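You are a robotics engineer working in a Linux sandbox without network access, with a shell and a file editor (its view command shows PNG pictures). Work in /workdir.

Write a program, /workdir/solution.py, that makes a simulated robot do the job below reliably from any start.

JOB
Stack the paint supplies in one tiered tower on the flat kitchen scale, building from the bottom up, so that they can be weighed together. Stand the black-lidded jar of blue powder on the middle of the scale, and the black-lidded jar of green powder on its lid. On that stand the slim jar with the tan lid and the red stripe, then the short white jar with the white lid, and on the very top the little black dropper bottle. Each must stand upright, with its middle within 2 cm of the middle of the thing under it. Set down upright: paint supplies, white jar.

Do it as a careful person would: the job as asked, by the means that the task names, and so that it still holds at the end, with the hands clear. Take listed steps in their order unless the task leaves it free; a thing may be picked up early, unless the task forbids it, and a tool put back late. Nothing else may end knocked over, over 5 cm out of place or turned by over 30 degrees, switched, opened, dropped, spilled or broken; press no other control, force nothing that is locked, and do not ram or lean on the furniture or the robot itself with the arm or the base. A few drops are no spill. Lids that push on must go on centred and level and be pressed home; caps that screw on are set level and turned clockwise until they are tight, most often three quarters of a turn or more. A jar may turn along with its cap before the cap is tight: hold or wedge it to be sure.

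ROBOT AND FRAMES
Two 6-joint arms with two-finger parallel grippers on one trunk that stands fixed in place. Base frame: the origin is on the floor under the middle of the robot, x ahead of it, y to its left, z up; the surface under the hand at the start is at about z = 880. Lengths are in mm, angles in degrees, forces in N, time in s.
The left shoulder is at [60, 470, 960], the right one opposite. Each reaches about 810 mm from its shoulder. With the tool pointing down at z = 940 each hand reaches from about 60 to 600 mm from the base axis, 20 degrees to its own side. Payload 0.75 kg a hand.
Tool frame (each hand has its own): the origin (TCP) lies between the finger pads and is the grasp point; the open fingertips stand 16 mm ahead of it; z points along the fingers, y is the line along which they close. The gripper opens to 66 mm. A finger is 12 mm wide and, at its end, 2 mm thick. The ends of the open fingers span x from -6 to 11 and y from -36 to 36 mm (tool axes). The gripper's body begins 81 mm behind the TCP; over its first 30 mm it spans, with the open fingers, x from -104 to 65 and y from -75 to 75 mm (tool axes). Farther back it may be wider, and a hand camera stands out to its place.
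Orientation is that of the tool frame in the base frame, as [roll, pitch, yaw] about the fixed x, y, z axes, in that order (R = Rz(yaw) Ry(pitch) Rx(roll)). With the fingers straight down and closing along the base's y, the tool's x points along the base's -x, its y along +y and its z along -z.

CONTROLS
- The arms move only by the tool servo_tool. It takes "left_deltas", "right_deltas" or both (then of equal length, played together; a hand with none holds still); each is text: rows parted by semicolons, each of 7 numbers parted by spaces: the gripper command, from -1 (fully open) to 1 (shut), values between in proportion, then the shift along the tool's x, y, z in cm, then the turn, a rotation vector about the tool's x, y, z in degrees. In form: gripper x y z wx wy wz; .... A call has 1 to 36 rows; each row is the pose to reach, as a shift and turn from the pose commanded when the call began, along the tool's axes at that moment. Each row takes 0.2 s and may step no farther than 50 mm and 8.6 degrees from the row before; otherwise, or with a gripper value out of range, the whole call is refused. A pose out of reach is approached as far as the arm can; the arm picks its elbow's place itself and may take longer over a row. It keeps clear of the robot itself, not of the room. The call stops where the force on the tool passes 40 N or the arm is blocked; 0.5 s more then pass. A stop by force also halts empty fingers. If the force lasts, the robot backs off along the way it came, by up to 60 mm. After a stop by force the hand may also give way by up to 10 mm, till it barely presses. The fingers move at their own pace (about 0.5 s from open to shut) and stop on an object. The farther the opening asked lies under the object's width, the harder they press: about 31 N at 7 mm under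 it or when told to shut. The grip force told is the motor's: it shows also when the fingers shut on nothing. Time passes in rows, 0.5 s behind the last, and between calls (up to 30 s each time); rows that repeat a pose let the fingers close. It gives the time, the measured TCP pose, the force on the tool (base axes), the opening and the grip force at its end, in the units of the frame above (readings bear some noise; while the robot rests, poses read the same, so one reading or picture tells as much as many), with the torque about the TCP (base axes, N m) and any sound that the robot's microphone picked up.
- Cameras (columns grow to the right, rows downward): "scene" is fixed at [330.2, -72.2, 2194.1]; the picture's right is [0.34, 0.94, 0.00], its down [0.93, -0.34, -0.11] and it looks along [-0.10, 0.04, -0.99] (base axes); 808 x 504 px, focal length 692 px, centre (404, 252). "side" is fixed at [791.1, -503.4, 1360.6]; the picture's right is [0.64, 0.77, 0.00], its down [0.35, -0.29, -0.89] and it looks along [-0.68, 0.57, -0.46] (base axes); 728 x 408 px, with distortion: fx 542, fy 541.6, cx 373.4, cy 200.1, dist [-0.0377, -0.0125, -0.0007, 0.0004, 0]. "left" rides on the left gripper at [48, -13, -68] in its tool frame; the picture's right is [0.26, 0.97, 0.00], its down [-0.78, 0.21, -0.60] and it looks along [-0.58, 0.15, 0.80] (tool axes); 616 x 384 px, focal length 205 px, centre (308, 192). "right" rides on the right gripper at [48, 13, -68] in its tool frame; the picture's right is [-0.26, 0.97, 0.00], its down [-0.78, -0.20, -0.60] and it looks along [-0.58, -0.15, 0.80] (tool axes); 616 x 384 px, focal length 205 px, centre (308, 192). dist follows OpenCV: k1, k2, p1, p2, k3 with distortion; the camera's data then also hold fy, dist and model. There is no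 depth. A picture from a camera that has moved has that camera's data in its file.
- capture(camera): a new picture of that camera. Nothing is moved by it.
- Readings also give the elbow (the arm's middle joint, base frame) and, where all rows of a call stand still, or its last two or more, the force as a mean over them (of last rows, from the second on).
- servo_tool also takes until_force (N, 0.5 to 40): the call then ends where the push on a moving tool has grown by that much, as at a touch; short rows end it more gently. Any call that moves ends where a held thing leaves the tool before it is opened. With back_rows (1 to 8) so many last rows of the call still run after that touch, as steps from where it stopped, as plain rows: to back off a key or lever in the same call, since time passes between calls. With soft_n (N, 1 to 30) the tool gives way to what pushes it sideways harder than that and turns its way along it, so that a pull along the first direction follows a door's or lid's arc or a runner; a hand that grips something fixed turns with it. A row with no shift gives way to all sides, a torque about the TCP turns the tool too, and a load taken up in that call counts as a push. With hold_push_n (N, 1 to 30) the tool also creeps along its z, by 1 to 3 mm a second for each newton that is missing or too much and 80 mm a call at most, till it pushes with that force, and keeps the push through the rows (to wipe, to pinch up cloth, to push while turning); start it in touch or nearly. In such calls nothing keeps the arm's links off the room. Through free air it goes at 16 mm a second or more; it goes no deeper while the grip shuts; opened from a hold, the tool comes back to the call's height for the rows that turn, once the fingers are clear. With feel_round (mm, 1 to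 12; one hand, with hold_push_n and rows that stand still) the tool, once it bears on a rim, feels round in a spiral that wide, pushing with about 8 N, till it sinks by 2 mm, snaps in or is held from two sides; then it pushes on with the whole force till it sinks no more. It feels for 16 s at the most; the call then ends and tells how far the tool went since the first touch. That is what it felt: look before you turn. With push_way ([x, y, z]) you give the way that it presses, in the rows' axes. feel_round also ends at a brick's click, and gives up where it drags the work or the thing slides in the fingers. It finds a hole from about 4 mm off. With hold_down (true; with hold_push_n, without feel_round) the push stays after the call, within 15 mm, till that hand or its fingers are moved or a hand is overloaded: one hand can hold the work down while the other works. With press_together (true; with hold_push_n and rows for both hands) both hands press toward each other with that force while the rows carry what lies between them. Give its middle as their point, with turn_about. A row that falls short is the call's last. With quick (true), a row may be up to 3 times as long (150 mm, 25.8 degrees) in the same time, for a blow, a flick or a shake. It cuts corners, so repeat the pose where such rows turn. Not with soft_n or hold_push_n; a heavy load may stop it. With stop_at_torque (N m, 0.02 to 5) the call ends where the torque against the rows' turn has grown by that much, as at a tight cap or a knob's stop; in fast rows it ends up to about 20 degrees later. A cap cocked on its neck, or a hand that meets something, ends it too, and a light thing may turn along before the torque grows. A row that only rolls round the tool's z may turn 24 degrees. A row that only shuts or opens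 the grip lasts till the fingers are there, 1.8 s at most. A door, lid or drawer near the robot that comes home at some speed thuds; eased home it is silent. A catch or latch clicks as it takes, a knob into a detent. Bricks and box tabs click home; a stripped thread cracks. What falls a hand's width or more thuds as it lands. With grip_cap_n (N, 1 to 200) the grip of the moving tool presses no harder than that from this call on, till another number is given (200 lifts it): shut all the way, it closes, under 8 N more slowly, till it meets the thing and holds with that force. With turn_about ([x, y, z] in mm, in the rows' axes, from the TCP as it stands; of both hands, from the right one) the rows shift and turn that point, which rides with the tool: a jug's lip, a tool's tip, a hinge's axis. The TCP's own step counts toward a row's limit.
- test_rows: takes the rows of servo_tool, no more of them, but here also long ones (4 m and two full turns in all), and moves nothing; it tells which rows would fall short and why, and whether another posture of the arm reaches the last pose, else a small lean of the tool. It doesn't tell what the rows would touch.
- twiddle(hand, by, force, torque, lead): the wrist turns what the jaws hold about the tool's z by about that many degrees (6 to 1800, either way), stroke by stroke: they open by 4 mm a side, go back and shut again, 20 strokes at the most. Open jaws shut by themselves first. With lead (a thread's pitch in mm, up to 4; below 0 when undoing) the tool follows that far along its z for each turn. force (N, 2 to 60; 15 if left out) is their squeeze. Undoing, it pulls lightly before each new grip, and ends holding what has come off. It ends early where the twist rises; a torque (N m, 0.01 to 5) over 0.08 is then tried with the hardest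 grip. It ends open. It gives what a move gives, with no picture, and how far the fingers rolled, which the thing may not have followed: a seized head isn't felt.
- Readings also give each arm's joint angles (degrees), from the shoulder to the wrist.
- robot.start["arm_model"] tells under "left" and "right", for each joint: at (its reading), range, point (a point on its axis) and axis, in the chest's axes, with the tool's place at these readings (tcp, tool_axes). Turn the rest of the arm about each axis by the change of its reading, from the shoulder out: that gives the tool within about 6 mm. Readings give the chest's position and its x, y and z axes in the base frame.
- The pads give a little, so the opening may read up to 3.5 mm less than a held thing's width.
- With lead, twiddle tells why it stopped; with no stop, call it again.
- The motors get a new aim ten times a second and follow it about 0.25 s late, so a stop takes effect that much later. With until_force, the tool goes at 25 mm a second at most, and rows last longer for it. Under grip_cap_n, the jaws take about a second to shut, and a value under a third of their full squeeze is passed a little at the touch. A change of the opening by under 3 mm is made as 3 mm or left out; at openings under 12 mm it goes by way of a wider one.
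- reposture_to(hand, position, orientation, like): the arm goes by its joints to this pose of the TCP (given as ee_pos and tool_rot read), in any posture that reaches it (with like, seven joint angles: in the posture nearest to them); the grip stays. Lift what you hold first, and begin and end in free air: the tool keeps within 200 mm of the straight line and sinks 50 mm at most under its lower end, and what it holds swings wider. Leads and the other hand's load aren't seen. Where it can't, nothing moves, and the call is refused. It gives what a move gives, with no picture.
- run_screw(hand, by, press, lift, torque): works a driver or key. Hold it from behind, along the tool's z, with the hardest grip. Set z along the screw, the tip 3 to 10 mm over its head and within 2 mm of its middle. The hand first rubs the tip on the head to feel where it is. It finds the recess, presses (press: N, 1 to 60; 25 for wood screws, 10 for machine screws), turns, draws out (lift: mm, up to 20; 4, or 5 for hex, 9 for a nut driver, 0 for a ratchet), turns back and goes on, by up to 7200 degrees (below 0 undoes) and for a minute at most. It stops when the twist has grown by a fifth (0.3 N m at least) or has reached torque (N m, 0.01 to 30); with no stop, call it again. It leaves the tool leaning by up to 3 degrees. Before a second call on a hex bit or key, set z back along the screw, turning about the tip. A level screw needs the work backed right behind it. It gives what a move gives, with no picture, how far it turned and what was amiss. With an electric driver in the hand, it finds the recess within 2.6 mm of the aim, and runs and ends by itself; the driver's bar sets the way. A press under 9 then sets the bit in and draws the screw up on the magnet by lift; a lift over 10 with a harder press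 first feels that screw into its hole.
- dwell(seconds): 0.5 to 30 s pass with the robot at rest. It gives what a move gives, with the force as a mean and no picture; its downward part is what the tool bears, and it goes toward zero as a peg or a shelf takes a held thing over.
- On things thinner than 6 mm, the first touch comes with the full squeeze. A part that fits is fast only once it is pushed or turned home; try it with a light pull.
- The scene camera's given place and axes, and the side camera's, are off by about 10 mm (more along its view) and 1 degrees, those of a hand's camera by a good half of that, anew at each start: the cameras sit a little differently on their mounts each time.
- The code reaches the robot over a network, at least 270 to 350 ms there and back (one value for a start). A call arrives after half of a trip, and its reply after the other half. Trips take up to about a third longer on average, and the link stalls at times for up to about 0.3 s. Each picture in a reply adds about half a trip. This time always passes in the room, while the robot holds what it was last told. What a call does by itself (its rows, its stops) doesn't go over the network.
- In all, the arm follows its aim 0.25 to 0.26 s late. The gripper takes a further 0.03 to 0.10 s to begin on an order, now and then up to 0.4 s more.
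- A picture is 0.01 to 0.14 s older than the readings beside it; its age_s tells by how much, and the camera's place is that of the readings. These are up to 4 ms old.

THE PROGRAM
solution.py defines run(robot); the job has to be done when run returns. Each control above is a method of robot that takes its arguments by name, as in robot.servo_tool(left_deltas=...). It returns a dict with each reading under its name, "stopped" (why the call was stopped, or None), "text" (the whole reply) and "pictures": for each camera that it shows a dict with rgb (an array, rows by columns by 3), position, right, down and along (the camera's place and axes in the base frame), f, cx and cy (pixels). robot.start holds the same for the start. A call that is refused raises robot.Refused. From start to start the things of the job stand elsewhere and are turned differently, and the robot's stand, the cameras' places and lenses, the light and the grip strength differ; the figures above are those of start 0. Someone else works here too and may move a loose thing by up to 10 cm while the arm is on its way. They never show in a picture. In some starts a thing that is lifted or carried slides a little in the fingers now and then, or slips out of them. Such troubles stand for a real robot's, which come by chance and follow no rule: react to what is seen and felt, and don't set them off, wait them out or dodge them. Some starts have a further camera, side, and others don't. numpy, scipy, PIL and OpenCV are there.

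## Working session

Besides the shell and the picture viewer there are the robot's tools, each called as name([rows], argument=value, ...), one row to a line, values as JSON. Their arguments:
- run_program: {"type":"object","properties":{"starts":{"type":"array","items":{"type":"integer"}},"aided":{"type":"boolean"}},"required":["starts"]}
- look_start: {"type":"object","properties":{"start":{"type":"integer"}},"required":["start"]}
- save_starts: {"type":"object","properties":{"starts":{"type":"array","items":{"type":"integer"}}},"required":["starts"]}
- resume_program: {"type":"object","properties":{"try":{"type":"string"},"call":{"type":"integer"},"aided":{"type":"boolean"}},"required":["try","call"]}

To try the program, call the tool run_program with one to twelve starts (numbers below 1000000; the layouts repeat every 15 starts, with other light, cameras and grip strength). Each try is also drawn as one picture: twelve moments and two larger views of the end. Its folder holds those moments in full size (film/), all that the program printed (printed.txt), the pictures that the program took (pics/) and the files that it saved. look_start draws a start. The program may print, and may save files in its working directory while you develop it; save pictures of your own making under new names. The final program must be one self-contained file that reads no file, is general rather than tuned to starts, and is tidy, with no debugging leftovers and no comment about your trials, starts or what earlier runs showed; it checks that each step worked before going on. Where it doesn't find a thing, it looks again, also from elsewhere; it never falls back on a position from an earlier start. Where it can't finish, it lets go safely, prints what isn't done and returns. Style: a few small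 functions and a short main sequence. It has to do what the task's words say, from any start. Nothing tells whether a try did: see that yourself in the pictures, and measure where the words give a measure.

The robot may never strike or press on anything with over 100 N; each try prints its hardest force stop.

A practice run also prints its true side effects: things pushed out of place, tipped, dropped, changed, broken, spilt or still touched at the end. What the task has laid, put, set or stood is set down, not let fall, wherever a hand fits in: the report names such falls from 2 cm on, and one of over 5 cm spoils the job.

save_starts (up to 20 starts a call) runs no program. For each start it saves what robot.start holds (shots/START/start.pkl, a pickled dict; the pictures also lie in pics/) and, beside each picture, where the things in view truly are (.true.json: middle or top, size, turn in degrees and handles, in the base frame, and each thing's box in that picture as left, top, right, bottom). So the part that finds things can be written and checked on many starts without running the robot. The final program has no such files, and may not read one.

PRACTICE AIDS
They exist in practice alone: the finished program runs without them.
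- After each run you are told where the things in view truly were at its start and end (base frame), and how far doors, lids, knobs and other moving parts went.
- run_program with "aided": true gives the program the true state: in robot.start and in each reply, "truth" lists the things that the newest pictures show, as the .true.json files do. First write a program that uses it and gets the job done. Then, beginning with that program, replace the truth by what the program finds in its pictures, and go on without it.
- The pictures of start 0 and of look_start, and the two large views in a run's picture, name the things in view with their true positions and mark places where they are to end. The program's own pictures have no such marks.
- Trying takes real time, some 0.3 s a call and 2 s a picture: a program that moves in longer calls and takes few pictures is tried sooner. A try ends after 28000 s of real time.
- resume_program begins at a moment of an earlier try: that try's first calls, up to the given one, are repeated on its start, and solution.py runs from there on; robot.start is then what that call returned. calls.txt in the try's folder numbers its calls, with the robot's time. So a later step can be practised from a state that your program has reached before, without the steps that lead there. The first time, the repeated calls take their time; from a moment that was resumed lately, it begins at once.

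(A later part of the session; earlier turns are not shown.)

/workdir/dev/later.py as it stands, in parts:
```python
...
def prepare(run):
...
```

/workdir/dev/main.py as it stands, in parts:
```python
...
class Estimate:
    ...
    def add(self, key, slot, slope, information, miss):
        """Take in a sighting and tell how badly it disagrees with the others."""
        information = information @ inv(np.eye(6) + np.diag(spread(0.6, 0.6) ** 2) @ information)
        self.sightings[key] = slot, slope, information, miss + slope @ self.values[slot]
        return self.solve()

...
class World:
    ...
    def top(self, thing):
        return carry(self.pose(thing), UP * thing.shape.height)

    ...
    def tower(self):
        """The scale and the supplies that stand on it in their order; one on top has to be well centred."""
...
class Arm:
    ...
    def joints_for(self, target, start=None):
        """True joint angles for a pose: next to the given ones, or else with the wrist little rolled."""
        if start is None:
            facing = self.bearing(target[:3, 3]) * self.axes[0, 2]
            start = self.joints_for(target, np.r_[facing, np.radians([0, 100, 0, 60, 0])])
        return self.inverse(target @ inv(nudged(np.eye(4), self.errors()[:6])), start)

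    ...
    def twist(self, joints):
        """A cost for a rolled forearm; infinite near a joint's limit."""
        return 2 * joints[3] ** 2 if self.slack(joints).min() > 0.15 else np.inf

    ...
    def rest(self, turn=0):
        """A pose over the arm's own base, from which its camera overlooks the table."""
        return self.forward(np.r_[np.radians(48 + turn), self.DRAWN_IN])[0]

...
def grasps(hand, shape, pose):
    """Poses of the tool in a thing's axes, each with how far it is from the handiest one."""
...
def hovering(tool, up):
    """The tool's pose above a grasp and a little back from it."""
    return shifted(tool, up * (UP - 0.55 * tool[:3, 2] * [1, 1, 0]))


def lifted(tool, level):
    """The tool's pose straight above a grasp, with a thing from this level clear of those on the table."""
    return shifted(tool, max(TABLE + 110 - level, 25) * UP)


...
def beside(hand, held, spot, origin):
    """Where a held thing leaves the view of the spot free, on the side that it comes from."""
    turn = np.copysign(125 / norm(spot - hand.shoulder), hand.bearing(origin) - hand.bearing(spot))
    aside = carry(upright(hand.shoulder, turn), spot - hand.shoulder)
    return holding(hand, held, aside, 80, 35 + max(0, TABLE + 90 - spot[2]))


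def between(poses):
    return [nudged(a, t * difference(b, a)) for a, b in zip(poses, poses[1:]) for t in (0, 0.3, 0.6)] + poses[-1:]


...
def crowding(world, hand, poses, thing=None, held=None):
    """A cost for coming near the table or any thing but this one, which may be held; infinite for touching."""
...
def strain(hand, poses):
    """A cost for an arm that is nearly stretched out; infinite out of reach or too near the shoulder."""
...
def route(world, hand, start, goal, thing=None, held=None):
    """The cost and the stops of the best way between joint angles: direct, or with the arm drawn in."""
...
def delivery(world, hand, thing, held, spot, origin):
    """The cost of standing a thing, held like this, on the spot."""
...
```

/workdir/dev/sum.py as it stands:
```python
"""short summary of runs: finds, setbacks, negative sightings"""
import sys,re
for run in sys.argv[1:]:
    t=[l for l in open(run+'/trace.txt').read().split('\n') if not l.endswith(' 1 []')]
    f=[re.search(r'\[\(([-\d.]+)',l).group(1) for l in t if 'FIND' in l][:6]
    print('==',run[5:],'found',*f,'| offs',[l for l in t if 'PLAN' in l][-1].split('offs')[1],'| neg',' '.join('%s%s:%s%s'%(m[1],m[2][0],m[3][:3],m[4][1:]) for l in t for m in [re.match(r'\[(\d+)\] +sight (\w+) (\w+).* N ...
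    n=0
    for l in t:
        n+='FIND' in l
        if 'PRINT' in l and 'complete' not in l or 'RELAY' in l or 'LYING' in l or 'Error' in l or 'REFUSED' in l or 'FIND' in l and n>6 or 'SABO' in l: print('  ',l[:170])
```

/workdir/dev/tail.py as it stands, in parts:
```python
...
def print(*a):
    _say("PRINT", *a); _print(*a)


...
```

```bash
cd /workdir; python dev/sum.py runs/022_start{41,8,10,33,36,39} | cut -c1-200; cat dev/show.py | head -40; cat dev/zoom.py
```

```text
== 022_start41 found 0.77 0.88 1.36 0.88 0.62 0.33 | offs  [5.5 3.3 3.2 2.4] | neg 13l:whi.24 168l:gre.28 270l:whi.29
   [117] SABO drop white jar 2 16
   [123] PRINT the white jar is not in the hand
   [133] FIND white jar NOT 33 [(0.28, 0, 'L', [538, 341, 899]), (0.05, 1, 'L', [566, 299, 900]), (0.01, 1, 'L', [506, 338, 900])]
   [138] FIND white jar err [ 5.7 18.6 28.4] tilt 94 34 [(0.35, 0, 'L', [538, 341, 900]), (0.32, 1, 'L', [541, 342, 899]), (-0.04, 1, '', [517, 325, 880])]
   [138] PLAN white jar left cost 14.1 height 26 tilt 35 q [ 32.   29.   87.6 -40.4  67.3 -75.5] spot [ 379.1   41.2 1162.3]  LYING offs [5.5 3.3 3.6]
   [165] PRINT the white jar has slid far in the hand
== 022_start8 found 1.17 0.89 0.99 1.15 0.89 1.2 | offs  [2.5 1.8 3.7 2.2] | neg 49l:sli.21 185l:whi.29
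   [20] PRINT the blue powder jar has slid far in the hand
   [159] PRINT the left hand's move ended early: stopped in row 11 (left hand): the held thing left the tool; the commanded pose is now the measured one
   [169] FIND white jar NOT 33 [(0.29, 1, 'L', [454, 180, 900]), (0.21, 0, 'L', [460, 184, 900]), (0.09, 0, '', [443, 190, 880])]
   [174] FIND white jar err [17.7 -8.1 28.5] tilt 94 34 [(0.4, 1, 'L', [455, 181, 900]), (0.39, 0, 'L', [460, 182, 899]), (0.12, 0, 'L', [423, 193, 899])]
   [174] PLAN white jar left cost 18.4 height 26 tilt 25 q [  39.5   13.6  108.3  -11.9   33.9 -156.1] spot [ 384.    -3.3 1162.2]  LYING offs [2.  1.9 3.8]
   [191] SABO drop white jar 8 19
   [197] PRINT the white jar is not in the hand
   [207] FIND white jar err [ 4.4 -2.4  0. ] tilt 0 34 [(0.51, 1, '', [496, 155, 880]), (0.5, 0, '', [492, 158, 880]), (-0.02, 1, 'L', [512, 147, 900])]
   [220] PRINT the left hand's move ended early: stopped in row 11 (left hand): the held thing left the tool; the commanded pose is now the measured one
   [230] FIND white jar err [ 3.9 -3.4  0. ] tilt 0 34 [(0.51, 1, '', [505, 149, 880]), (0.51, 0, '', [500, 151, 880]), (0.04, 1, 'L', [518, 141, 900])]
== 022_start10 found 0.94 1.47 0.84 0.77 0.5 0.53 | offs  [5.4 0.9 4.  1.5] | neg 14l:whi.29 180l:whi.29 180r:whi.26 213l:whi.26 217l:whi.25 217r:whi.24
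   [117] SABO drop white jar 11 3
   [123] PRINT the white jar is not in the hand
   [133] FIND white jar NOT 33 [(0.14, 0, '', [400, 292, 880]), (-0.02, 1, 'L', [379, 299, 899]), (-0.09, 0, 'L', [404, 303, 900])]
   [138] FIND white jar NOT 33 [(0.23, 1, '', [400, 295, 880]), (0.2, 0, '', [400, 293, 880]), (-0.06, 1, 'L', [414, 287, 900])]
   [143] FIND white jar err [ 8.7 -0.5 -3. ] tilt 180 34 [(0.31, 1, '', [401, 295, 880]), (0.22, 0, '', [401, 292, 880]), (-0.04, 1, 'L', [416, 292, 899])]
== 022_start33 found 1.09 0.98 0.89 0.66 0.74 0.45 | offs  [0.9 1.5 2.3 3.3] | neg 14l:gre.29 204s:whi.01 204l:whi.02 204s:dro.07 204l:dro.40 220l:whi.29 223l:whi.28 279l:whi.30 317l:whi.36 335l:whi.3
   [120] SABO drop white jar 8 16
   [126] PRINT the white jar is not in the hand
   [136] FIND white jar NOT 33 [(0.3, 0, 'L', [461, 259, 900]), (0.06, 0, '', [464, 279, 880]), (0.0, 0, 'L', [465, 297, 900])]
   [141] FIND white jar err [ -0.6 -15.6  25.1] tilt 94 34 [(0.37, 0, 'L', [462, 259, 899]), (0.01, 0, '', [464, 279, 880]), (-0.05, 0, 'L', [465, 298, 899])]
   [141] PLAN white jar left cost 23.8 height 26 tilt -5 q [ 24.9  22.7  90.2  -0.4  67.2 106.2] spot [ 381.    49.6 1162. ]  LYING offs [1.3 1.7 2.5]
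   [174] PRINT the left hand did not get to its place
   [179] PRINT the left hand's move ended early: stopped in row 12 (left hand): the force on the tool passed its limit at 40 N (the readings are from after the stop); the co
   [183] PRINT the left hand's move ended early: stopped in row 12 (left hand): the force on the tool passed its limit at 40 N (the readings are from after the stop); the co
   [187] PRINT the left hand's move ended early: stopped in row 12 (left hand): the force on the tool passed its limit at 40 N (the readings are from after the stop); the co
   [204] FIND white jar NOT 33 [(0.14, 0, '', [464, 204, 880]), (0.07, 1, '', [455, 207, 880]), (0.03, 1, 'L', [471, 202, 900])]
   [204] FIND dropper bottle err [1.6 4.3 0.1] tilt 0 34 [(0.34, 0, '', [418, 339, 880]), (0.23, 1, '', [413, 330, 880]), (0.21, 1, 'L', [410, 331, 891])]
   [209] FIND white jar NOT 33 [(0.22, 0, '', [464, 204, 880]), (0.21, 1, '', [459, 208, 880]), (0.11, 1, 'L', [473, 203, 899])]
   [214] FIND white jar err [ 2.5  0.3 -3.2] tilt 180 34 [(0.3, 1, '', [461, 207, 880]), (0.27, 0, '', [464, 203, 880]), (0.11, 1, 'L', [474, 203, 900])]
   [236] PRINT the white jar has slid far in the hand
   [287] PRINT the white jar has slid far in the hand
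   [347] PRINT the white jar has slid far in the hand
== 022_start36 found 1.06 1.13 1.53 1.21 0.55 1.4 | offs  [0.3 0.8 4.8] | neg 
   [121] SABO drop white jar -19 19
   [127] PRINT the white jar is not in the hand
   [137] FIND white jar NOT 33 [(-0.23, 1, '', [544, 398, 880]), (-0.24, 1, '', [530, 398, 880]), (-0.27, 1, '', [530, 500, 880])]
   [142] FIND white jar NOT 33 [(-0.2, 1, '', [539, 496, 880]), (-0.91, 0, '', [344, -28, 880]), (-1.0, 2, 'L', [583, -251, 900])]
   [147] FIND white jar NOT 33 [(-0.02, 1, '', [535, 396, 880]), (-0.2, 1, '', [652, 381, 880]), (-1.0, 2, 'L', [251, -20, 900])]
   [152] FIND white jar NOT 33 [(-0.18, 1, '', [528, 496, 880]), (-1.0, 2, 'L', [582, -255, 899]), (-1.0, 2, 'L', [570, -125, 900])]
   [154] PRINT the white jar is nowhere to be seen
   [163] FIND white jar NOT 33 [(-0.26, 1, '', [531, 498, 880]), (-0.28, 1, '', [529, 447, 880]), (-0.38, 2, '', [512, -494, 880])]
   [168] FIND white jar NOT 33 [(-0.23, 1, '', [528, 495, 880]), (-0.9, 0, '', [344, -30, 880]), (-1.0, 2, 'L', [584, -248, 899])]
   [173] FIND white jar NOT 33 [(-0.1, 1, '', [536, 396, 880]), (-0.34, 1, '', [613, 147, 880]), (-1.0, 2, 'L', [573, -254, 899])]
   [178] FIND white jar NOT 33 [(-0.24, 1, '', [529, 496, 880]), (-1.0, 2, 'L', [582, -256, 900]), (-1.0, 2, 'L', [568, -126, 900])]
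   [180] PRINT the white jar is nowhere to be seen
   [186] PRINT Not stacked: white jar, dropper bottle
== 022_start39 found 1.16 1.0 0.93 0.75 0.55 0.89 | offs  [4.1 2.7 1.5] | neg 23l:kit.09 26l:whi.13 26l:dro.22 60s:kit.29 93s:kit.29 129s:kit.29 163s:kit.29 194s:kit.29 199s:kit.29 235s:kit.28 235l:wh
   [20] PRINT the blue powder jar has slid far in the hand
   [178] SABO drop white jar -12 -17
   [184] PRINT the white jar is not in the hand
   [194] FIND white jar NOT 33 [(0.17, 0, 'L', [463, 87, 900]), (0.11, 0, 'L', [465, 48, 899]), (0.03, 0, '', [465, 64, 880])]
   [199] FIND white jar err [ 3.5 13.6 23.5] tilt 94 34 [(0.25, 0, 'L', [463, 86, 900]), (0.2, 1, 'L', [466, 78, 900]), (0.12, 0, 'L', [466, 48, 900])]
   [199] PLAN dropper bottle left cost 8.6 height 31 tilt 45 q [ 35.    0.7 133.   -1.2   1.4   1.4] spot [270. 245. 880.] RELAY  offs [4.1 2.7 1.5]
   [235] PRINT no hand can get the white jar to its place
   [244] PRINT no hand can get the white jar to its place
   [250] PRINT Not stacked: white jar, dropper bottle
import sys,pickle,numpy as np,cv2
run=sys.argv[1]; log=pickle.load(open(run+'/log.pkl','rb')); out=pickle.load(open(run+'/out.pkl','rb')); ims=[]
for a in sys.argv[2:]:
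    i=int(a.split(':')[0]); cam=log[i][1]['camera']; rgb=log[i][2]['pictures'][cam]['rgb']; O=out.get(i,[])
    h,w=rgb.shape[:2]
    if ':' in a:
        px=O[int(a.split(':')[1])][0]; c=(px.min(0)+px.max(0))/2; z=min(440/(np.ptp(px[:,0])+24),480/(np.ptp(px[:,1])+24)); W,H=480,480
    else: c=np.array([w,h])/2; W,H=(770,480); z=W/w
    sg=1 if cam=='scene' else -1
    A=np.array([[sg*z,0,W/2-sg*z*c[0]],[0,sg*z,H/2-sg*z*c[1]]])
    im=cv2.warpAffine((255*(rgb[...,::-1]/255.)**.75).astype(np.uint8),A,(W,H),flags=cv2.INTER_CUBIC)
    for px,vis,s in O:
        for p,v in zip(px@A[:,:2].T+A[:,2],vis): cv2.circle(im,tuple(int(np.clip(x,-1e5,1e5)*16) for x in p),20,(0,255,0) if v else (0,0,255),-1,cv2.LINE_AA,4)
    cv2.putText(im,a,(5,20),0,.6,(0,255,255),2); ims.append(im)
rows=[[]]
for im in ims:
    if sum(x.shape[1] for x in rows[-1])+im.shape[1]>1930: rows.append([])
    rows[-1].append(im)
rows=[np.hstack(r) for r in rows]; W=max(r.shape[1] for r in rows)
cv2.imwrite('/workdir/dev/m1.png',np.vstack([np.pad(r,((0,0),(0,W-r.shape[1]),(0,0))) for r in rows]))
"""zoom.py RUN NAME idx...: crops round the true place of a thing"""
import sys,pickle,numpy as np,cv2
ims=[]
for spec in sys.argv[1:]:
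  run,name,*idx=spec.split(',')
  L=pickle.load(open(f'/workdir/runs/{run}/log.pkl','rb'))
  for a in idx:
    i=int(a)
    while L[i][0]!="capture": i+=1
    cam=L[i][1]['camera']; p=L[i][2]['pictures'][cam]
    T=[t for j in range(i,i-4,-1) if not isinstance(L[j][2],str) for t in L[j][2].get('truth') or [] if t['name'].startswith(name)]
    t=max(T[:2],key=lambda t:t['tilt']); d=np.array(t['centre'])-p['position']; c=np.array([d@p['right'],d@p['down']])/(d@p['along'])*p['f']+[p['cx'],p['cy']]
    z=320/(130*p['f']/(d@p['along'])); sg=1 if cam=='scene' else -1
    im=cv2.warpAffine((255*(p['rgb'][...,::-1]/255.)**.85).astype(np.uint8),np.array([[sg*z,0,160-sg*z*c[0]],[0,sg*z,160-sg*z*c[1]]]),(320,320),flags=cv2.INTER_CUBIC)
    cv2.putText(im,f'{run[4:]} {a}',(5,20),0,.5,(0,255,255),1); ims.append(im)
while len(ims)%6: ims.append(0*ims[0])
cv2.imwrite('/workdir/dev/m1.png',np.vstack([np.hstack(ims[i:i+6]) for i in range(0,len(ims),6)]))
```

```bash
cd /workdir && grep -n "sight left white" runs/022_start33/trace.txt | sed -n 8,24p | cut -c1-120; sed -n '/^\[141\] PLAN/,/^\[192\]/p' runs/022_start33/trace.txt | grep -v sight | cut -c1-190
```

```text
199:[108]   sight left white j ok s=0.72 chi=0.3 d=216 miss [-0.4  1.7 -0.8] err [0.7 2.5 0.4] tilt 0
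201:[110]   sight left white j ok s=0.65 chi=0.3 d=167 miss [-0.4  0.5  0. ] err [0.8 2.4 0.4] tilt 0
203:[112]   sight left white j ok s=0.59 chi=0.3 d=132 miss [-0.1  0.5  0.3] err [0.9 2.3 0.4] tilt 0
206:[115]   sight left white j ok s=0.55 chi=0.8 d=113 miss [-0.3  0.1  0.8] err [0.9 2.3 0.4] tilt 0
264:[143]   sight left white j ok s=0.58 chi=2.7 d=204 miss [2.5 2.6 1.1] err [ -0.6 -15.1  25. ] tilt 94
267:[145]   sight left white j ok s=0.57 chi=0.7 d=149 miss [-0.1  0.3 -0.5] err [ -1.6 -14.7  25.6] tilt 94
270:[147]   sight left white j ok s=0.57 chi=1.1 d=118 miss [-0.3 -0.   0.3] err [ -0.7 -14.8  25.2] tilt 94
274:[151]   sight left white j ok s=0.52 chi=0.8 d=96 miss [-0.4  0.2  0.7] err [ -0.6 -14.7  25.1] tilt 94
326:[194]   sight left white j ok s=0.56 chi=21.4 d=149 miss [14.3  8.5 -7.6] err [-47.2  65.   -3.1] tilt 180
345:[204]   sight left white j NEG s=0.02 chi=-1.0 d=418 miss [-0.7  0.4  0.7] err [-47.5  66.9  -3.1] tilt 180
417:[216]   sight left white j ok s=0.33 chi=2.6 d=218 miss [ 0.2  2.2 -1.9] err [ 2.3  0.3 -3.1] tilt 180
420:[218]   sight left white j ok s=0.36 chi=1.0 d=166 miss [-0.   1.2  0.1] err [ 2.3  0.2 -3.1] tilt 180
422:[220]   sight left white j NEG s=0.29 chi=-1.0 d=132 miss [-0.1  0.6  1.1] err [ 2.3  0.2 -3.1] tilt 180
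425:[223]   sight left white j NEG s=0.28 chi=-1.0 d=115 miss [-0.5  0.6  1.9] err [ 2.3  0.2 -3.1] tilt 180
474:[260]   sight left white j ok s=0.33 chi=10.5 d=185 miss [-1.2 -2.7  2.6] err [ 1.4 -3.5 -3.2] tilt 180
492:[270]   sight left white j ok s=0.36 chi=0.3 d=361 miss [-1.3 -0.4  2.3] err [ 1.7 -1.2 -3. ] tilt 180
501:[272]   sight left white j ok s=0.31 chi=-1.0 d=216 miss [-0.9  0.3  1.8] err [ 1.5 -0.5 -3. ] tilt 180
[141] PLAN white jar left cost 23.8 height 26 tilt -5 q [ 24.9  22.7  90.2  -0.4  67.2 106.2] spot [ 381.    49.6 1162. ]  LYING offs [1.3 1.7 2.5]
[142]   swing left [-0.4  2.7 -1.5] [-0.3  0.5  0.1] q [ 24.9  17.4  72.9   1.4  88.8 104.1]
[144]   glide [  3.4   4.1 -52.8] left [-0.2  0.5  0.5] [ 0.2  0.1 -0.1] q [ -0.6  79.2 107.5] F [2.0, 0.5, 6.3]
[146]   glide [  0.8  -0.1 -33.3] left [ 1.4  1.5 -0.7] [-0.2 -0.   0.1] q [ -0.5  74.6 108.3] F [1.3, -1.1, 6.3]
[148]   glide [  2.5   0.5 -22.7] left [-1.1  1.1  1. ] [ 0.   0.1 -0.1] q [ -0.3  70.3 108.4] F [1.6, -1.1, 5.7]
[149]   glide [-1.1  1.1  1. ] left [-0.3 -1.1  2.6] [-0.5 -0.2  0.1] q [  0.2  70.4 108. ] F [14.9, -7.1, 0.0]
[150]   glide [-0.3 -1.1  2.6] left [-1.3  0.2  0.7] [ 0.   0.1 -0.2] q [ -0.3  70.3 108.5] F [2.3, 0.1, -6.5]
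[152]   glide [ -0.5   0.1 -18. ] left [ 0.3  0.9 -4.1] [ 0.3 -0.  -0.1] q [ -0.2  67.6 108.7] F [2.4, -0.2, 4.8]
[153]   glide [ 0.3  0.9 -4.1] left [0.4 0.1 0.5] [ 0.4 -0.2  0. ] q [ -0.2  66.6 108.5] F [0.8, -0.7, 5.5]
[154]   grip 1 31.2
[155]   hold white j open=31.2 s=0.66 foot [460.2 259.3 900.2] in [25.4 -0.2 -1.3] lean [ 6.  56.9] err [ -0.8 -14.7  24.2] tilt 93
[156]   glide [ 0.   0.  89.9] left [-0.4  0.6  6.9] [-0.7  0.1 -0.1] q [  0.1  81.8 107.7] F [1.0, -0.3, -8.9]
[157]   hold white j open=31.2 s=0.65 foot [460.2 259.3 983.5] in [25.4 -0.1 -1.2] lean [ 5.8 56.9] err [ -0.8 -13.7  24.5] tilt 92
[158]   swing left [ 1.1 -0.9 -5.1] [-0.1  0.3 -0.2] q [ 39.2 -20.5 120.9   1.9 -16.8  -2.2]
[159]   hold white j open=31.2 s=0.29 foot [ 404.8  182.7 1203.6] in [24.9 -0.5 -0.3] lean [-1.5  2. ] err [0.8 0.7 4.6] tilt 1
[160]   glide [ 92.4 -99.5 -19.6] left [ 1.7 -0.4 -1.8] [0.1 0.  0.3] q [  0.1 -16.4  -1. ] F [-7.4, 9.6, -6.1]
[161]   hold white j open=31.2 s=0.30 foot [ 380.2   50.3 1186.5] in [24.9 -0.6 -0.4] lean [0.4 0.2] err [0.2 1.3 4.5] tilt 2
[162]   hold white j open=31.2 s=0.30 foot [ 380.1   50.1 1186.7] in [25.  -0.7 -0.5] lean [0.6 0.3] err [0.1 1.1 4.7] tilt 2
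[163]   glide [  6.4   1.8 -25.9] left [ 3.8  0.7 -5.3] [0.3 1.1 0.1] q [  1.4 -22.2  -3. ] F [1.1, -0.6, 9.9]
[164]   hold white j open=31.2 s=0.29 foot [ 380.5   50.3 1176.3] in [22.8  0.1  1.1] lean [-0.5  0.1] err [-2.5  2.3 13.3] tilt 1
[165]   glide [ 1.5 -0.1 -8.4] left [ 2.2  0.3 -7.2] [-0.2  1.  -0.1] q [  1.9 -23.4  -3.5] F [0.5, -2.4, 13.7]
[166]   hold white j open=31.2 s=0.29 foot [ 381.3   49.4 1177.2] in [21.6  0.4  2.3] lean [-1.3  1. ] err [-1.7  1.4 15.2] tilt 0
[167]   glide [ 0.8 -0.2 -9.1] left [ 1.4  0.  -8.1] [-0.1  1.5  0.4] q [  0.1 -23.4  -1.5] F [5.0, -6.6, 17.7]
[168]   hold white j open=31.2 s=0.29 foot [ 381.5   49.7 1177. ] in [21.6  0.5  2.2] lean [-1.   0.8] err [-1.5  1.7 15. ] tilt 0
[169]   glide [ 0.8 -0.6 -9. ] left [ 2.1 -0.9 -8.3] [0.  1.2 0.1] q [  1.  -23.3  -2. ] F [9.0, -8.3, 22.7]
[170]   hold white j open=31.2 s=0.29 foot [ 381.8   50.1 1177.5] in [21.   0.7  2.9] lean [-1.2  1.3] err [-0.2  1.1 15.5] tilt 1
[171]   glide [ 1.1 -1.1 -9.5] left [ 2.8  0.3 -8.6] [0.  1.3 0. ] q [  2.1 -22.7  -2.9] F [8.4, -7.9, 27.1]
[172]   hold white j open=31.2 s=0.29 foot [ 379.8   51.2 1176.2] in [21.8  0.7  2.1] lean [-1.   0.9] err [-1.2  2.2 14.2] tilt 0
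[173]   glide [ 3.  -0.2 -8.2] left [ 3.4 -0.6 -7.7] [ 0.1  1.  -0.2] q [  2.6 -22.1  -3.1] F [-5.6, 6.3, 18.7]
[174]   hold white j open=31.2 s=0.29 foot [ 380.2   51.2 1176. ] in [22.   0.7  1.9] lean [-0.6  0.6] err [-1.8  2.2 14. ] tilt 1
[174] PRINT the left hand did not get to its place
[175]   glide [-16.5   0.   55. ] left [-13.9   1.1  52.1] [ 0.4 -7.4 -0. ] q [ 6.2 -9.2 -6.3] F [1.4, -1.3, -9.6]
[176]   swing left [-8.7 -4.8  3.1] [-0.7  0.7 -3.1] q [ 44.8 -58.1 129.1  -0.1  71.9  -0.3]
[177]   swing left [ 2.   3.7 -0.9] [ 0.  -0.6  0.7] q [ 45.9 -10.1 157.9   1.9 -61.9  -2.2]
[178]   hold white j open=31.2 s=0.28 foot [ 313.8  201.7 1000.2] in [24.4  0.6 -0.3] lean [ 1.6 -1.4] err [ 0.8 -0.3  4.2] tilt 1
[179] stopped stopped in row 12 (left hand): the force on the tool passed its limit 
[179] PRINT the left hand's move ended early: stopped in row 12 (left hand): the force on the tool passed its limit at 40 N (the readings are from after the stop); the commanded pose is now 
[180]   glide [-16.3  -0.   60.8] left [ 3.3  2.6 -4.7] [-0.   0.6  0.6] q [  1.1 -74.3  -1.7] F [9.0, -5.9, -13.6]
[181]   swing left [-1.6 -2.  -0.8] [ 0.3 -0.3 -0.1] q [ 17.6  -8.4 155.1   1.7 -63.   -2. ]
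[182]   hold white j open=31.2 s=0.33 foot [ 423.7  348.5 1009.7] in [25.   0.2 -0.8] lean [0.1 0.5] err [0.7 1.5 3.7] tilt 3
[183] stopped stopped in row 12 (left hand): the force on the tool passed its limit 
[183] PRINT the left hand's move ended early: stopped in row 12 (left hand): the force on the tool passed its limit at 40 N (the readings are from after the stop); the commanded pose is now 
[184]   glide [-16.3   0.1  57.6] left [ 4.2 -3.5 -6.7] [-0.1  0.7 -0.3] q [  2.8 -72.5  -4.6] F [7.4, -6.8, -12.6]
[185]   swing left [-1.2  0.4  1. ] [ 0.3 -0.4 -0. ] q [ 15.5 -16.3 163.9   2.5 -63.6  -2.8]
[186]   hold white j open=31.2 s=0.31 foot [ 384.6  378.3 1004.4] in [25.   0.2 -0.8] lean [ 0.4 -0. ] err [1.6 1.3 2.4] tilt 2
[187] stopped stopped in row 12 (left hand): the force on the tool passed its limit 
[187] PRINT the left hand's move ended early: stopped in row 12 (left hand): the force on the tool passed its limit at 40 N (the readings are from after the stop); the commanded pose is now 
[188]   glide [ 0.   0.  -2.5] left [ 0.4 -1.7 -2.5] [ 0.1 -0.2 -0.3] q [  3.9 -90.5  -2.9] F [2.5, -2.0, -5.0]
[189]   glide [ 0.   0.  -2.5] left [ 0.5 -0.1 -4.6] [-0.   0.6  0. ] q [  3.9 -91.1  -2.9] F [1.3, -1.8, 4.5]
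[190]   glide [ 0.   0.  -2.5] left [ 0.3 -0.1 -2.5] [ 0.   0.2 -0.1] q [  4.  -91.5  -2.9] F [-1.1, 0.6, 9.0]
[191]   hold white j open=31.2 s=0.31 foot [411.6 259.5 933.7] in [24.4  0.4 -0.5] lean [-3.1  2.1] err [ 2.6 -0.5  3.7] tilt 7
[192]   grip -1 66.0
```

```bash
cd /workdir && python dev/zoom.py 022_start33,glitter,104,109,112,139,140,145,148,151,212,213,218,223 022_start10,glitter,104,109,141,142,147,153 022_start39,glitter,197,198 022_start36,glitter,135,136,140,141
```

```text
(no output)
```

View /workdir/dev/m1.png

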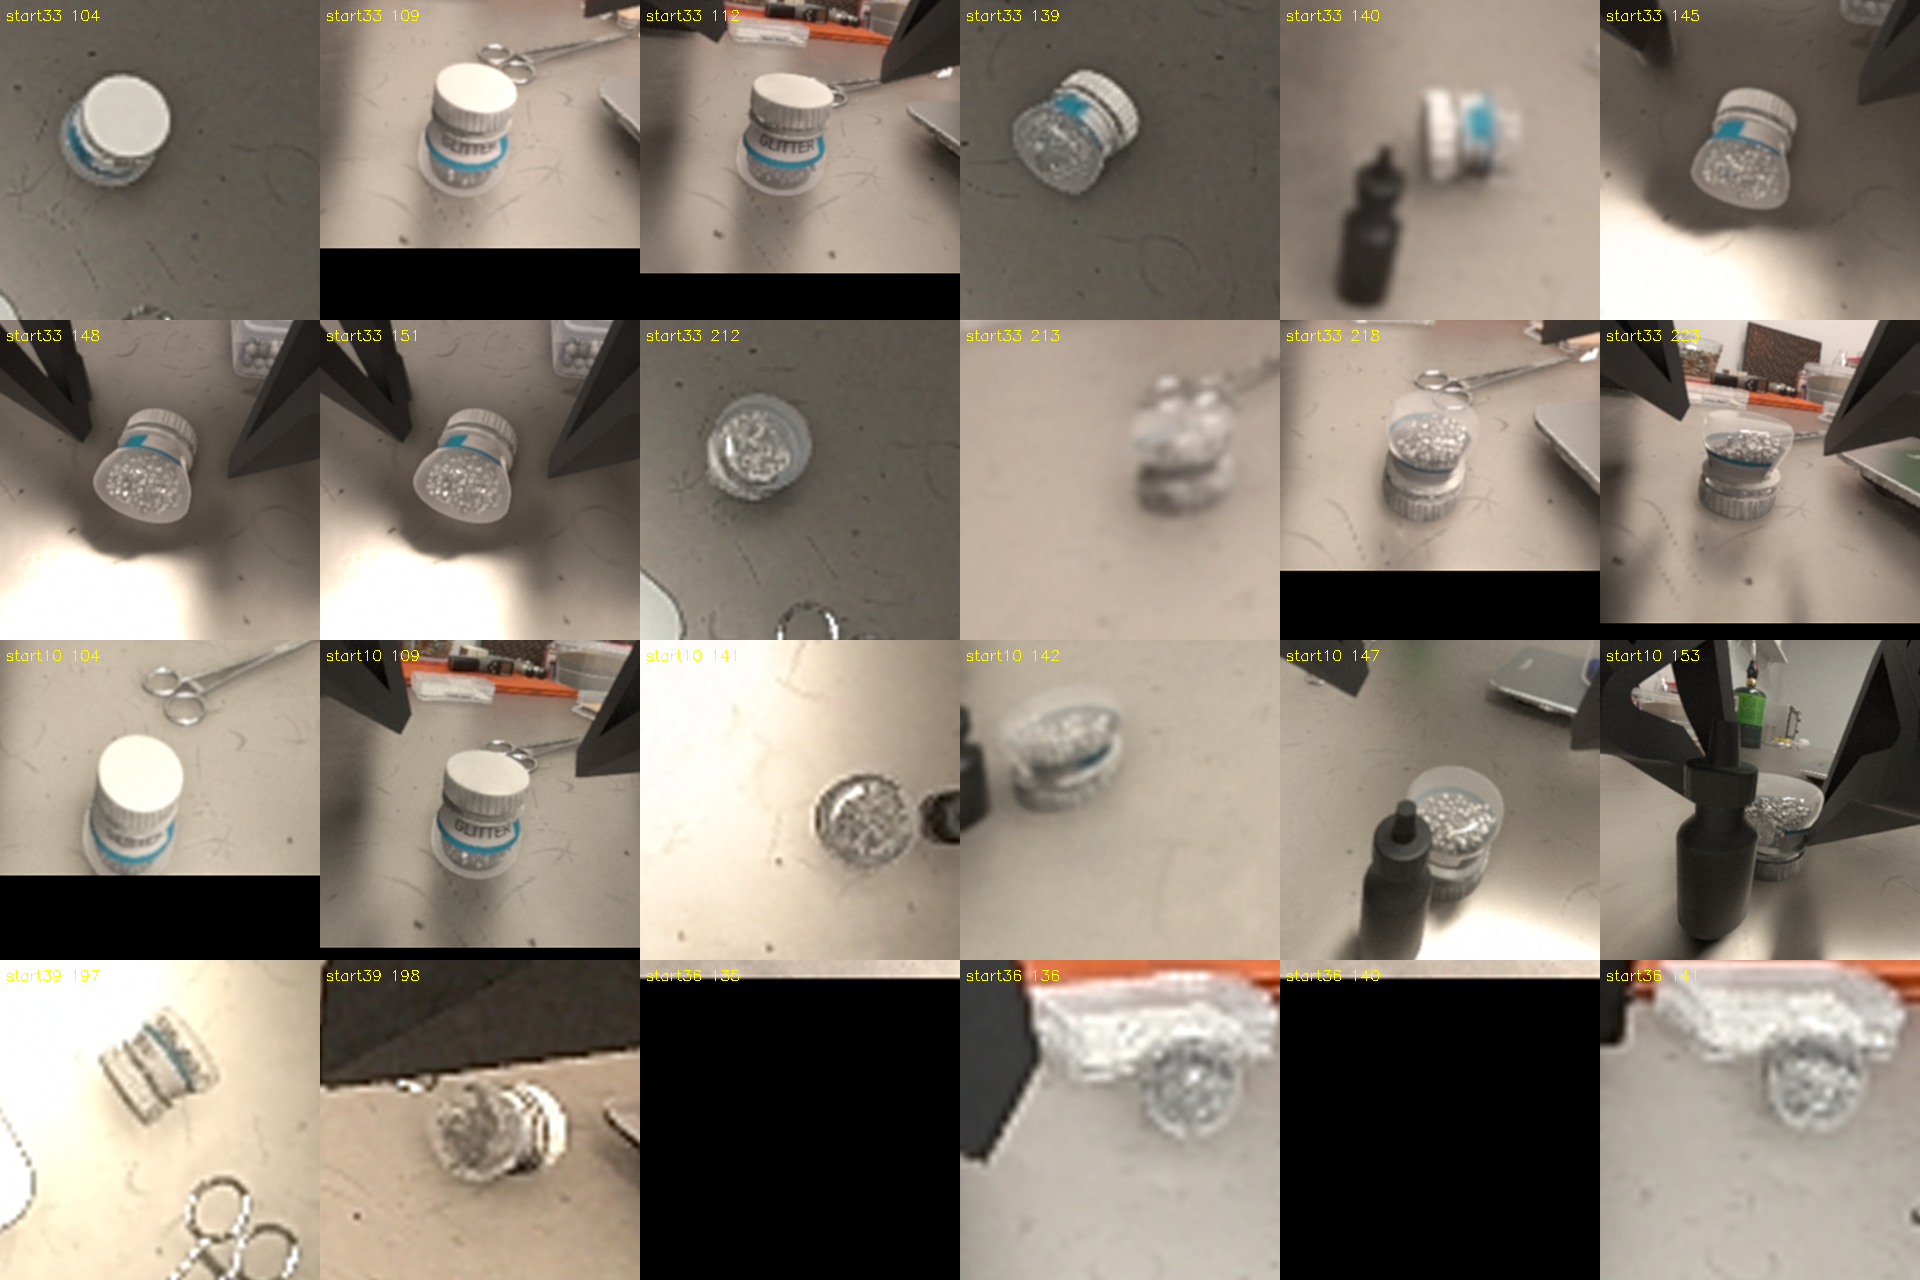

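```bash
cd /workdir && sed -n '/^\[159\]/,/^\[163\]/p' runs/022_start33/trace.txt | cut -c1-170; cat dev/lyingplan.py; cat dev/later.py; python dev/show.py runs/022_start33 159 162
```

```text
[159]   hold white j open=31.2 s=0.29 foot [ 404.8  182.7 1203.6] in [24.9 -0.5 -0.3] lean [-1.5  2. ] err [0.8 0.7 4.6] tilt 1
[160]   glide [ 92.4 -99.5 -19.6] left [ 1.7 -0.4 -1.8] [0.1 0.  0.3] q [  0.1 -16.4  -1. ] F [-7.4, 9.6, -6.1]
[161]   hold white j open=31.2 s=0.30 foot [ 380.2   50.3 1186.5] in [24.9 -0.6 -0.4] lean [0.4 0.2] err [0.2 1.3 4.5] tilt 2
[162]   hold white j open=31.2 s=0.30 foot [ 380.1   50.1 1186.7] in [25.  -0.7 -0.5] lean [0.6 0.3] err [0.1 1.1 4.7] tilt 2
[162]   sight left slim ja ok s=0.57 chi=3.3 d=117 miss [ 4.7 -9.8  1.3] err [ 1.4 -0.1 -1.1] tilt 0
[163]   glide [  6.4   1.8 -25.9] left [ 3.8  0.7 -5.3] [0.3 1.1 0.1] q [  1.4 -22.2  -3. ] F [1.1, -0.6, 9.9]
"""planning for fallen things: cost per heading (lid direction, 30 degree steps)"""
import os,sys,time,numpy as np; sys.path.insert(0,'/workdir/dev')
import findtest as F, later as Lt
from scipy.spatial.transform import Rotation as Ro
rng=np.random.default_rng(1); tot=bad=0
for run in sys.argv[1:]:
    g,w,o,hands,T=F.setup('runs/'+run,Lt.PATCH); P,_=Lt.truth(g,w,T,None); s=''
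    for th,p in P.items(): w.put(th,p,2)
    w.ground=g['cv2'].convexHull(np.float32([w.pose(t)[:2,3] for t in w.known()])); under=w.scale
    for th in w.supplies:
        goal=w.top(under); s+=' '+th.name[:2]+':'
        for a in range(0,360,30):
            for _ in range(50):
                mid=P[th][:3,3]+np.r_[rng.uniform(-35,35,2),0]; p=g['upright'](mid,np.radians(a))@g['stances'](th.shape,True)[0]
                pts=np.vstack([g['carry'](p,q.points) for q in th.shape.parts])
                if all(g['distance'](t.shape,g['carry'](np.linalg.inv(w.pose(t)),pts)).min()>2 for t in w.things if t is not th): break
            w.put(th,p,2); pl=g['choose'](w,hands,th,p,goal); c=pl.cost
            if c==np.inf:
                sp=g['free_spots'](w,(150,0,880))[:4]; c2=min(g['choose'](w,hands,th,p,x).cost for x in sp); ch='r' if c2<np.inf else None
                if not ch:
                    keep={t:t.guess for t in w.supplies if t is not th and t not in w.tower()}
                    for t in keep: t.guess=None
                    ch='c' if g['choose'](w,hands,th,p,goal).cost<np.inf else 'X'
                    for t in keep: t.guess=keep[t]
            else: ch='.' if c<24 else 'o'
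            s+=ch; tot+=1; bad+=ch=='X'
        w.put(th,g['upright'](goal),1); under=th
    print(run[4:],s,flush=True)
print(bad,'of',tot)
"""later surveys from aided logs: RUN,index,thing -> candidates;  RUN alone -> evidence for true and phantom things"""
import os,sys,pickle,time,numpy as np; sys.path.insert(0,'/workdir/dev')
import findtest as F
from numpy.linalg import norm
from scipy.spatial.transform import Rotation as Ro
np.set_printoptions(precision=2,suppress=True,linewidth=200)
PATCH=eval(os.environ.get('PATCH','[]'))
def truth(g,w,T,first):
    out={}; P=[t for t in T if t['name']=='powder paint jar']
    if first and len(P)==2:
        gr=min(P,key=lambda t:norm(np.subtract(t['centre'],first))) 
        if norm(np.subtract(gr['centre'],first))>10: gr=max(P,key=lambda t:t['centre'][2])
    else: gr=min(P,key=lambda t:t['centre'][1])
    for th in w.things:
        c=[t for t in T if t['name']==F.NAMES[th.name] and (t['name']!='powder paint jar' or (t is gr)==('green' in th.name))]
        if not c: continue
        t=c[0]; C=np.array(t['centre'])
        if t['tilt']<20: out[th]=g['upright']((*C[:2],t['foot_top_z'][0]),np.radians(t['yaw']))
        else:
            l=min((np.array(u['centre']) for u in T if u['name'] in('lid','dropper cap')),key=lambda p:norm(p-C)); d=l-C
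            out[th]=g['upright']((*C[:2],880),np.arctan2(d[1],d[0]))@g['rigid'](Ro.from_euler('y',90,degrees=True).as_matrix(),(-t['size'][2]/2,0,th.shape.radius))
    return out,gr['centre']
def prepare(run):
    g,w,o,hands,T=F.setup('runs/'+run,PATCH); L=pickle.load(open(f'runs/{run}/log.pkl','rb'))
    views=[c.capture() for c in (o,*hands)]; P,first=truth(g,w,T,None)
    for th,p in P.items(): w.put(th,p,8)
    w.look(views+g['EARLY']); w.look(views+g['EARLY'])
    idx=[i for i,(n,kw,r) in enumerate(L[:-2]) if n=='capture' and kw['camera']=='scene']
    def at(i):
        for k,c in enumerate(('scene','left','right')): o.robot.caps[c]=L[i+k][2]
        for h in hands: h.joints=np.radians([r for n,kw,r in L[:i] if isinstance(r,dict) and h.side+'_joint angles' in r][-1][h.side+'_joint angles'])[h.JOINTS]; h.renew_offset()
        Q,_=truth(g,w,sum((L[i+k][2]['truth'] for k in range(1)),[]),first)
        for th,p in Q.items():
            if th.guess is None or th is not w.scale and norm((w.pose(th)-p)[:3,3])>15: w.put(th,p,4)
        return [c.capture() for c in (o,*hands)],Q
    return g,w,idx,at,P
if __name__=='__main__':
  for a in sys.argv[1:]:
    run,*rest=a.split(','); g,w,idx,at,P=prepare(run)
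    if rest:
      th=[t for t in w.things if rest[-1] in t.name][0]; A=g['adopt']; S=g['suspicion']; rec=[]; cur={}
      def susp(*a): cur['s']=S(*a); return cur['s']
      SI=g['World'].sight
      def sight(*a,**k): r=SI(*a,**k); cur.setdefault('e',[]).append(r); return r
      g['World'].sight=sight
      def adopt(world,views,source,thing,pose):
        cur['s']=0; cur['e']=[]; r=A(world,views,source,thing,pose); p=world.pose(thing); q=Q[th]; m=g['UP']*th.shape.height/2
        rec.append((r,cur['s'],views.index(source),'L' if p[2,2]<.5 else 'U',norm(g['carry'](p,m)-g['carry'](q,m)),np.degrees(np.arccos(np.clip(p[:3,2]@q[:3,2],-1,1))),p[:3,3].round().astype(int),np.array(cur['e']))); return r
      g['adopt'],g['suspicion']=adopt,susp
      for i in rest[:-1]:
        views,Q=at(int(i)); th.guess=None; w.look(views); rec.clear(); t0=time.time(); g['find'](w,views,th,.1); c=rec[:-1] if th.guess is not None else rec
        good=lambda r:r[4]<12 and r[5]<25; f=lambda rs,N=1:' '.join('%.2f(s%.2f v%d%s %.0fmm %.0f° %s %s)'%r for r in sorted(rs,key=lambda r:-r[0])[:N])
        print(run,i,'%.0fs'%(time.time()-t0),'NOT' if th.guess is None else 'ok' if good(rec[-1]) else 'WRONG','true',f(filter(good,c)),'| false',f((r for r in c if not good(r)),2),flush=True)
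    else:
      for i in idx[1:]:
        views,Q=at(i); w.look(views); ev=w.look(views); t=w.tower(); s=f'{run} {i} min {min(ev.values()):.2f} white {ev[w.supplies[3]]:.2f}'
        for name,th,p in ([('top',w.supplies[len(t)-1],g['upright'](w.top(t[-1])))] if len(t)<6 else [])+([('old',t[-1],P[t[-1]])] if len(t)>1 else []):
            keep=th.guess,th.slot,dict(vars(w.estimate)); w.estimate.sightings=dict(w.estimate.sightings); w.put(th,p,3)
            e=np.array([w.sight(v,th) for v in views]); s+=f' | {name} {th.name[:5]} {e.sum():.2f} {e}'; th.guess,th.slot=keep[:2]; vars(w.estimate).update(keep[2])
        print(s,flush=True)
```

View /workdir/dev/m1.png

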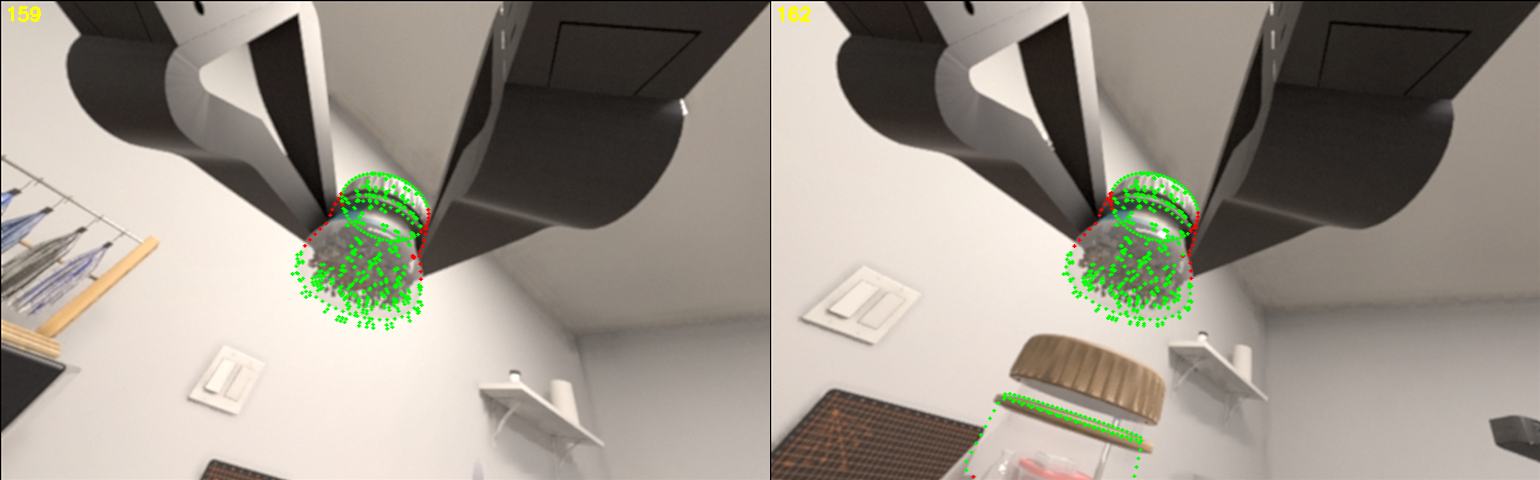

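```bash
cd /workdir && export OMP_NUM_THREADS=1 OPENBLAS_NUM_THREADS=1 && cp dev/main.py dev/main_v7.py && cat > dev/why.py <<'E'
"""why no plan: RUN,index,thing"""
import sys,numpy as np; sys.path.insert(0,'/workdir/dev')
import later as Lt, findtest as F
from collections import Counter
run,i,name=sys.argv[1].split(',')
H={}; S=F.setup
def setup(*a):
    r=S(*a); H['hands']=r[3]; return r
F.setup=setup
g,w,idx,at,P=Lt.prepare(run); views,Q=at(int(i)); th=[t for t in w.things if name in t.name][0]; globals().update({k:v for k,v in g.items() if not k.startswith('_') and k not in('run',)})
w.ground=cv2.convexHull(np.float32([p[:2,3] for p in P.values()]))
pose=w.pose(th); spot=w.top(w.tower()[-1]); print(pose.round(2)[:3,2:].T,spot)
for hand in H['hands']:
    c=Counter(); ex={}
    for cost,gr in grasps(hand,th.shape,pose):
        taking=[hovering(pose@gr,up) for up in (130,50,0)]; held=inv(gr)
        r='strain' if strain(hand,taking)==np.inf else 'delivery' if delivery(w,hand,th,held,spot,pose[:3,3])==np.inf else 'crowd' if crowding(w,hand,between(taking),th)==np.inf else 'twist' if max(hand.twist(hand.joints_for(t)) for t in taking[::2])==np.inf else 'route1' if route(w,hand,hand.joints_for(hand.rest()),hand.joints_for(taking[0]))[0]==np.inf else 'route2' if route(w,hand,hand.joints_for(lifted(taking[-1],pose[2,3])),hand.joints_for(beside(hand,held,spot,pose[:3,3])),th,held)[0]==np.inf else 'ok'
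        c[r]+=1; ex.setdefault(r,set()).add(int(round(-np.degrees(np.arcsin(gr[2,2])))))
        if r=='twist': q=np.degrees(hand.joints_for(taking[-1]))
    print(hand.side,{k:(v,min(ex[k]),max(ex[k])) for k,v in c.items()})
E
python dev/why.py 022_start39,197,white
```

```text
[[  0.06  -1.     0.  ]
 [458.94  89.97 899.5 ]] [ 375.  -71. 1163.]
left {'strain': (363, -25, 60), 'crowd': (99, -25, 25), 'ok': (6, -25, -15)}
right {'strain': (322, -25, 60), 'crowd': (146, -5, 60)}
```

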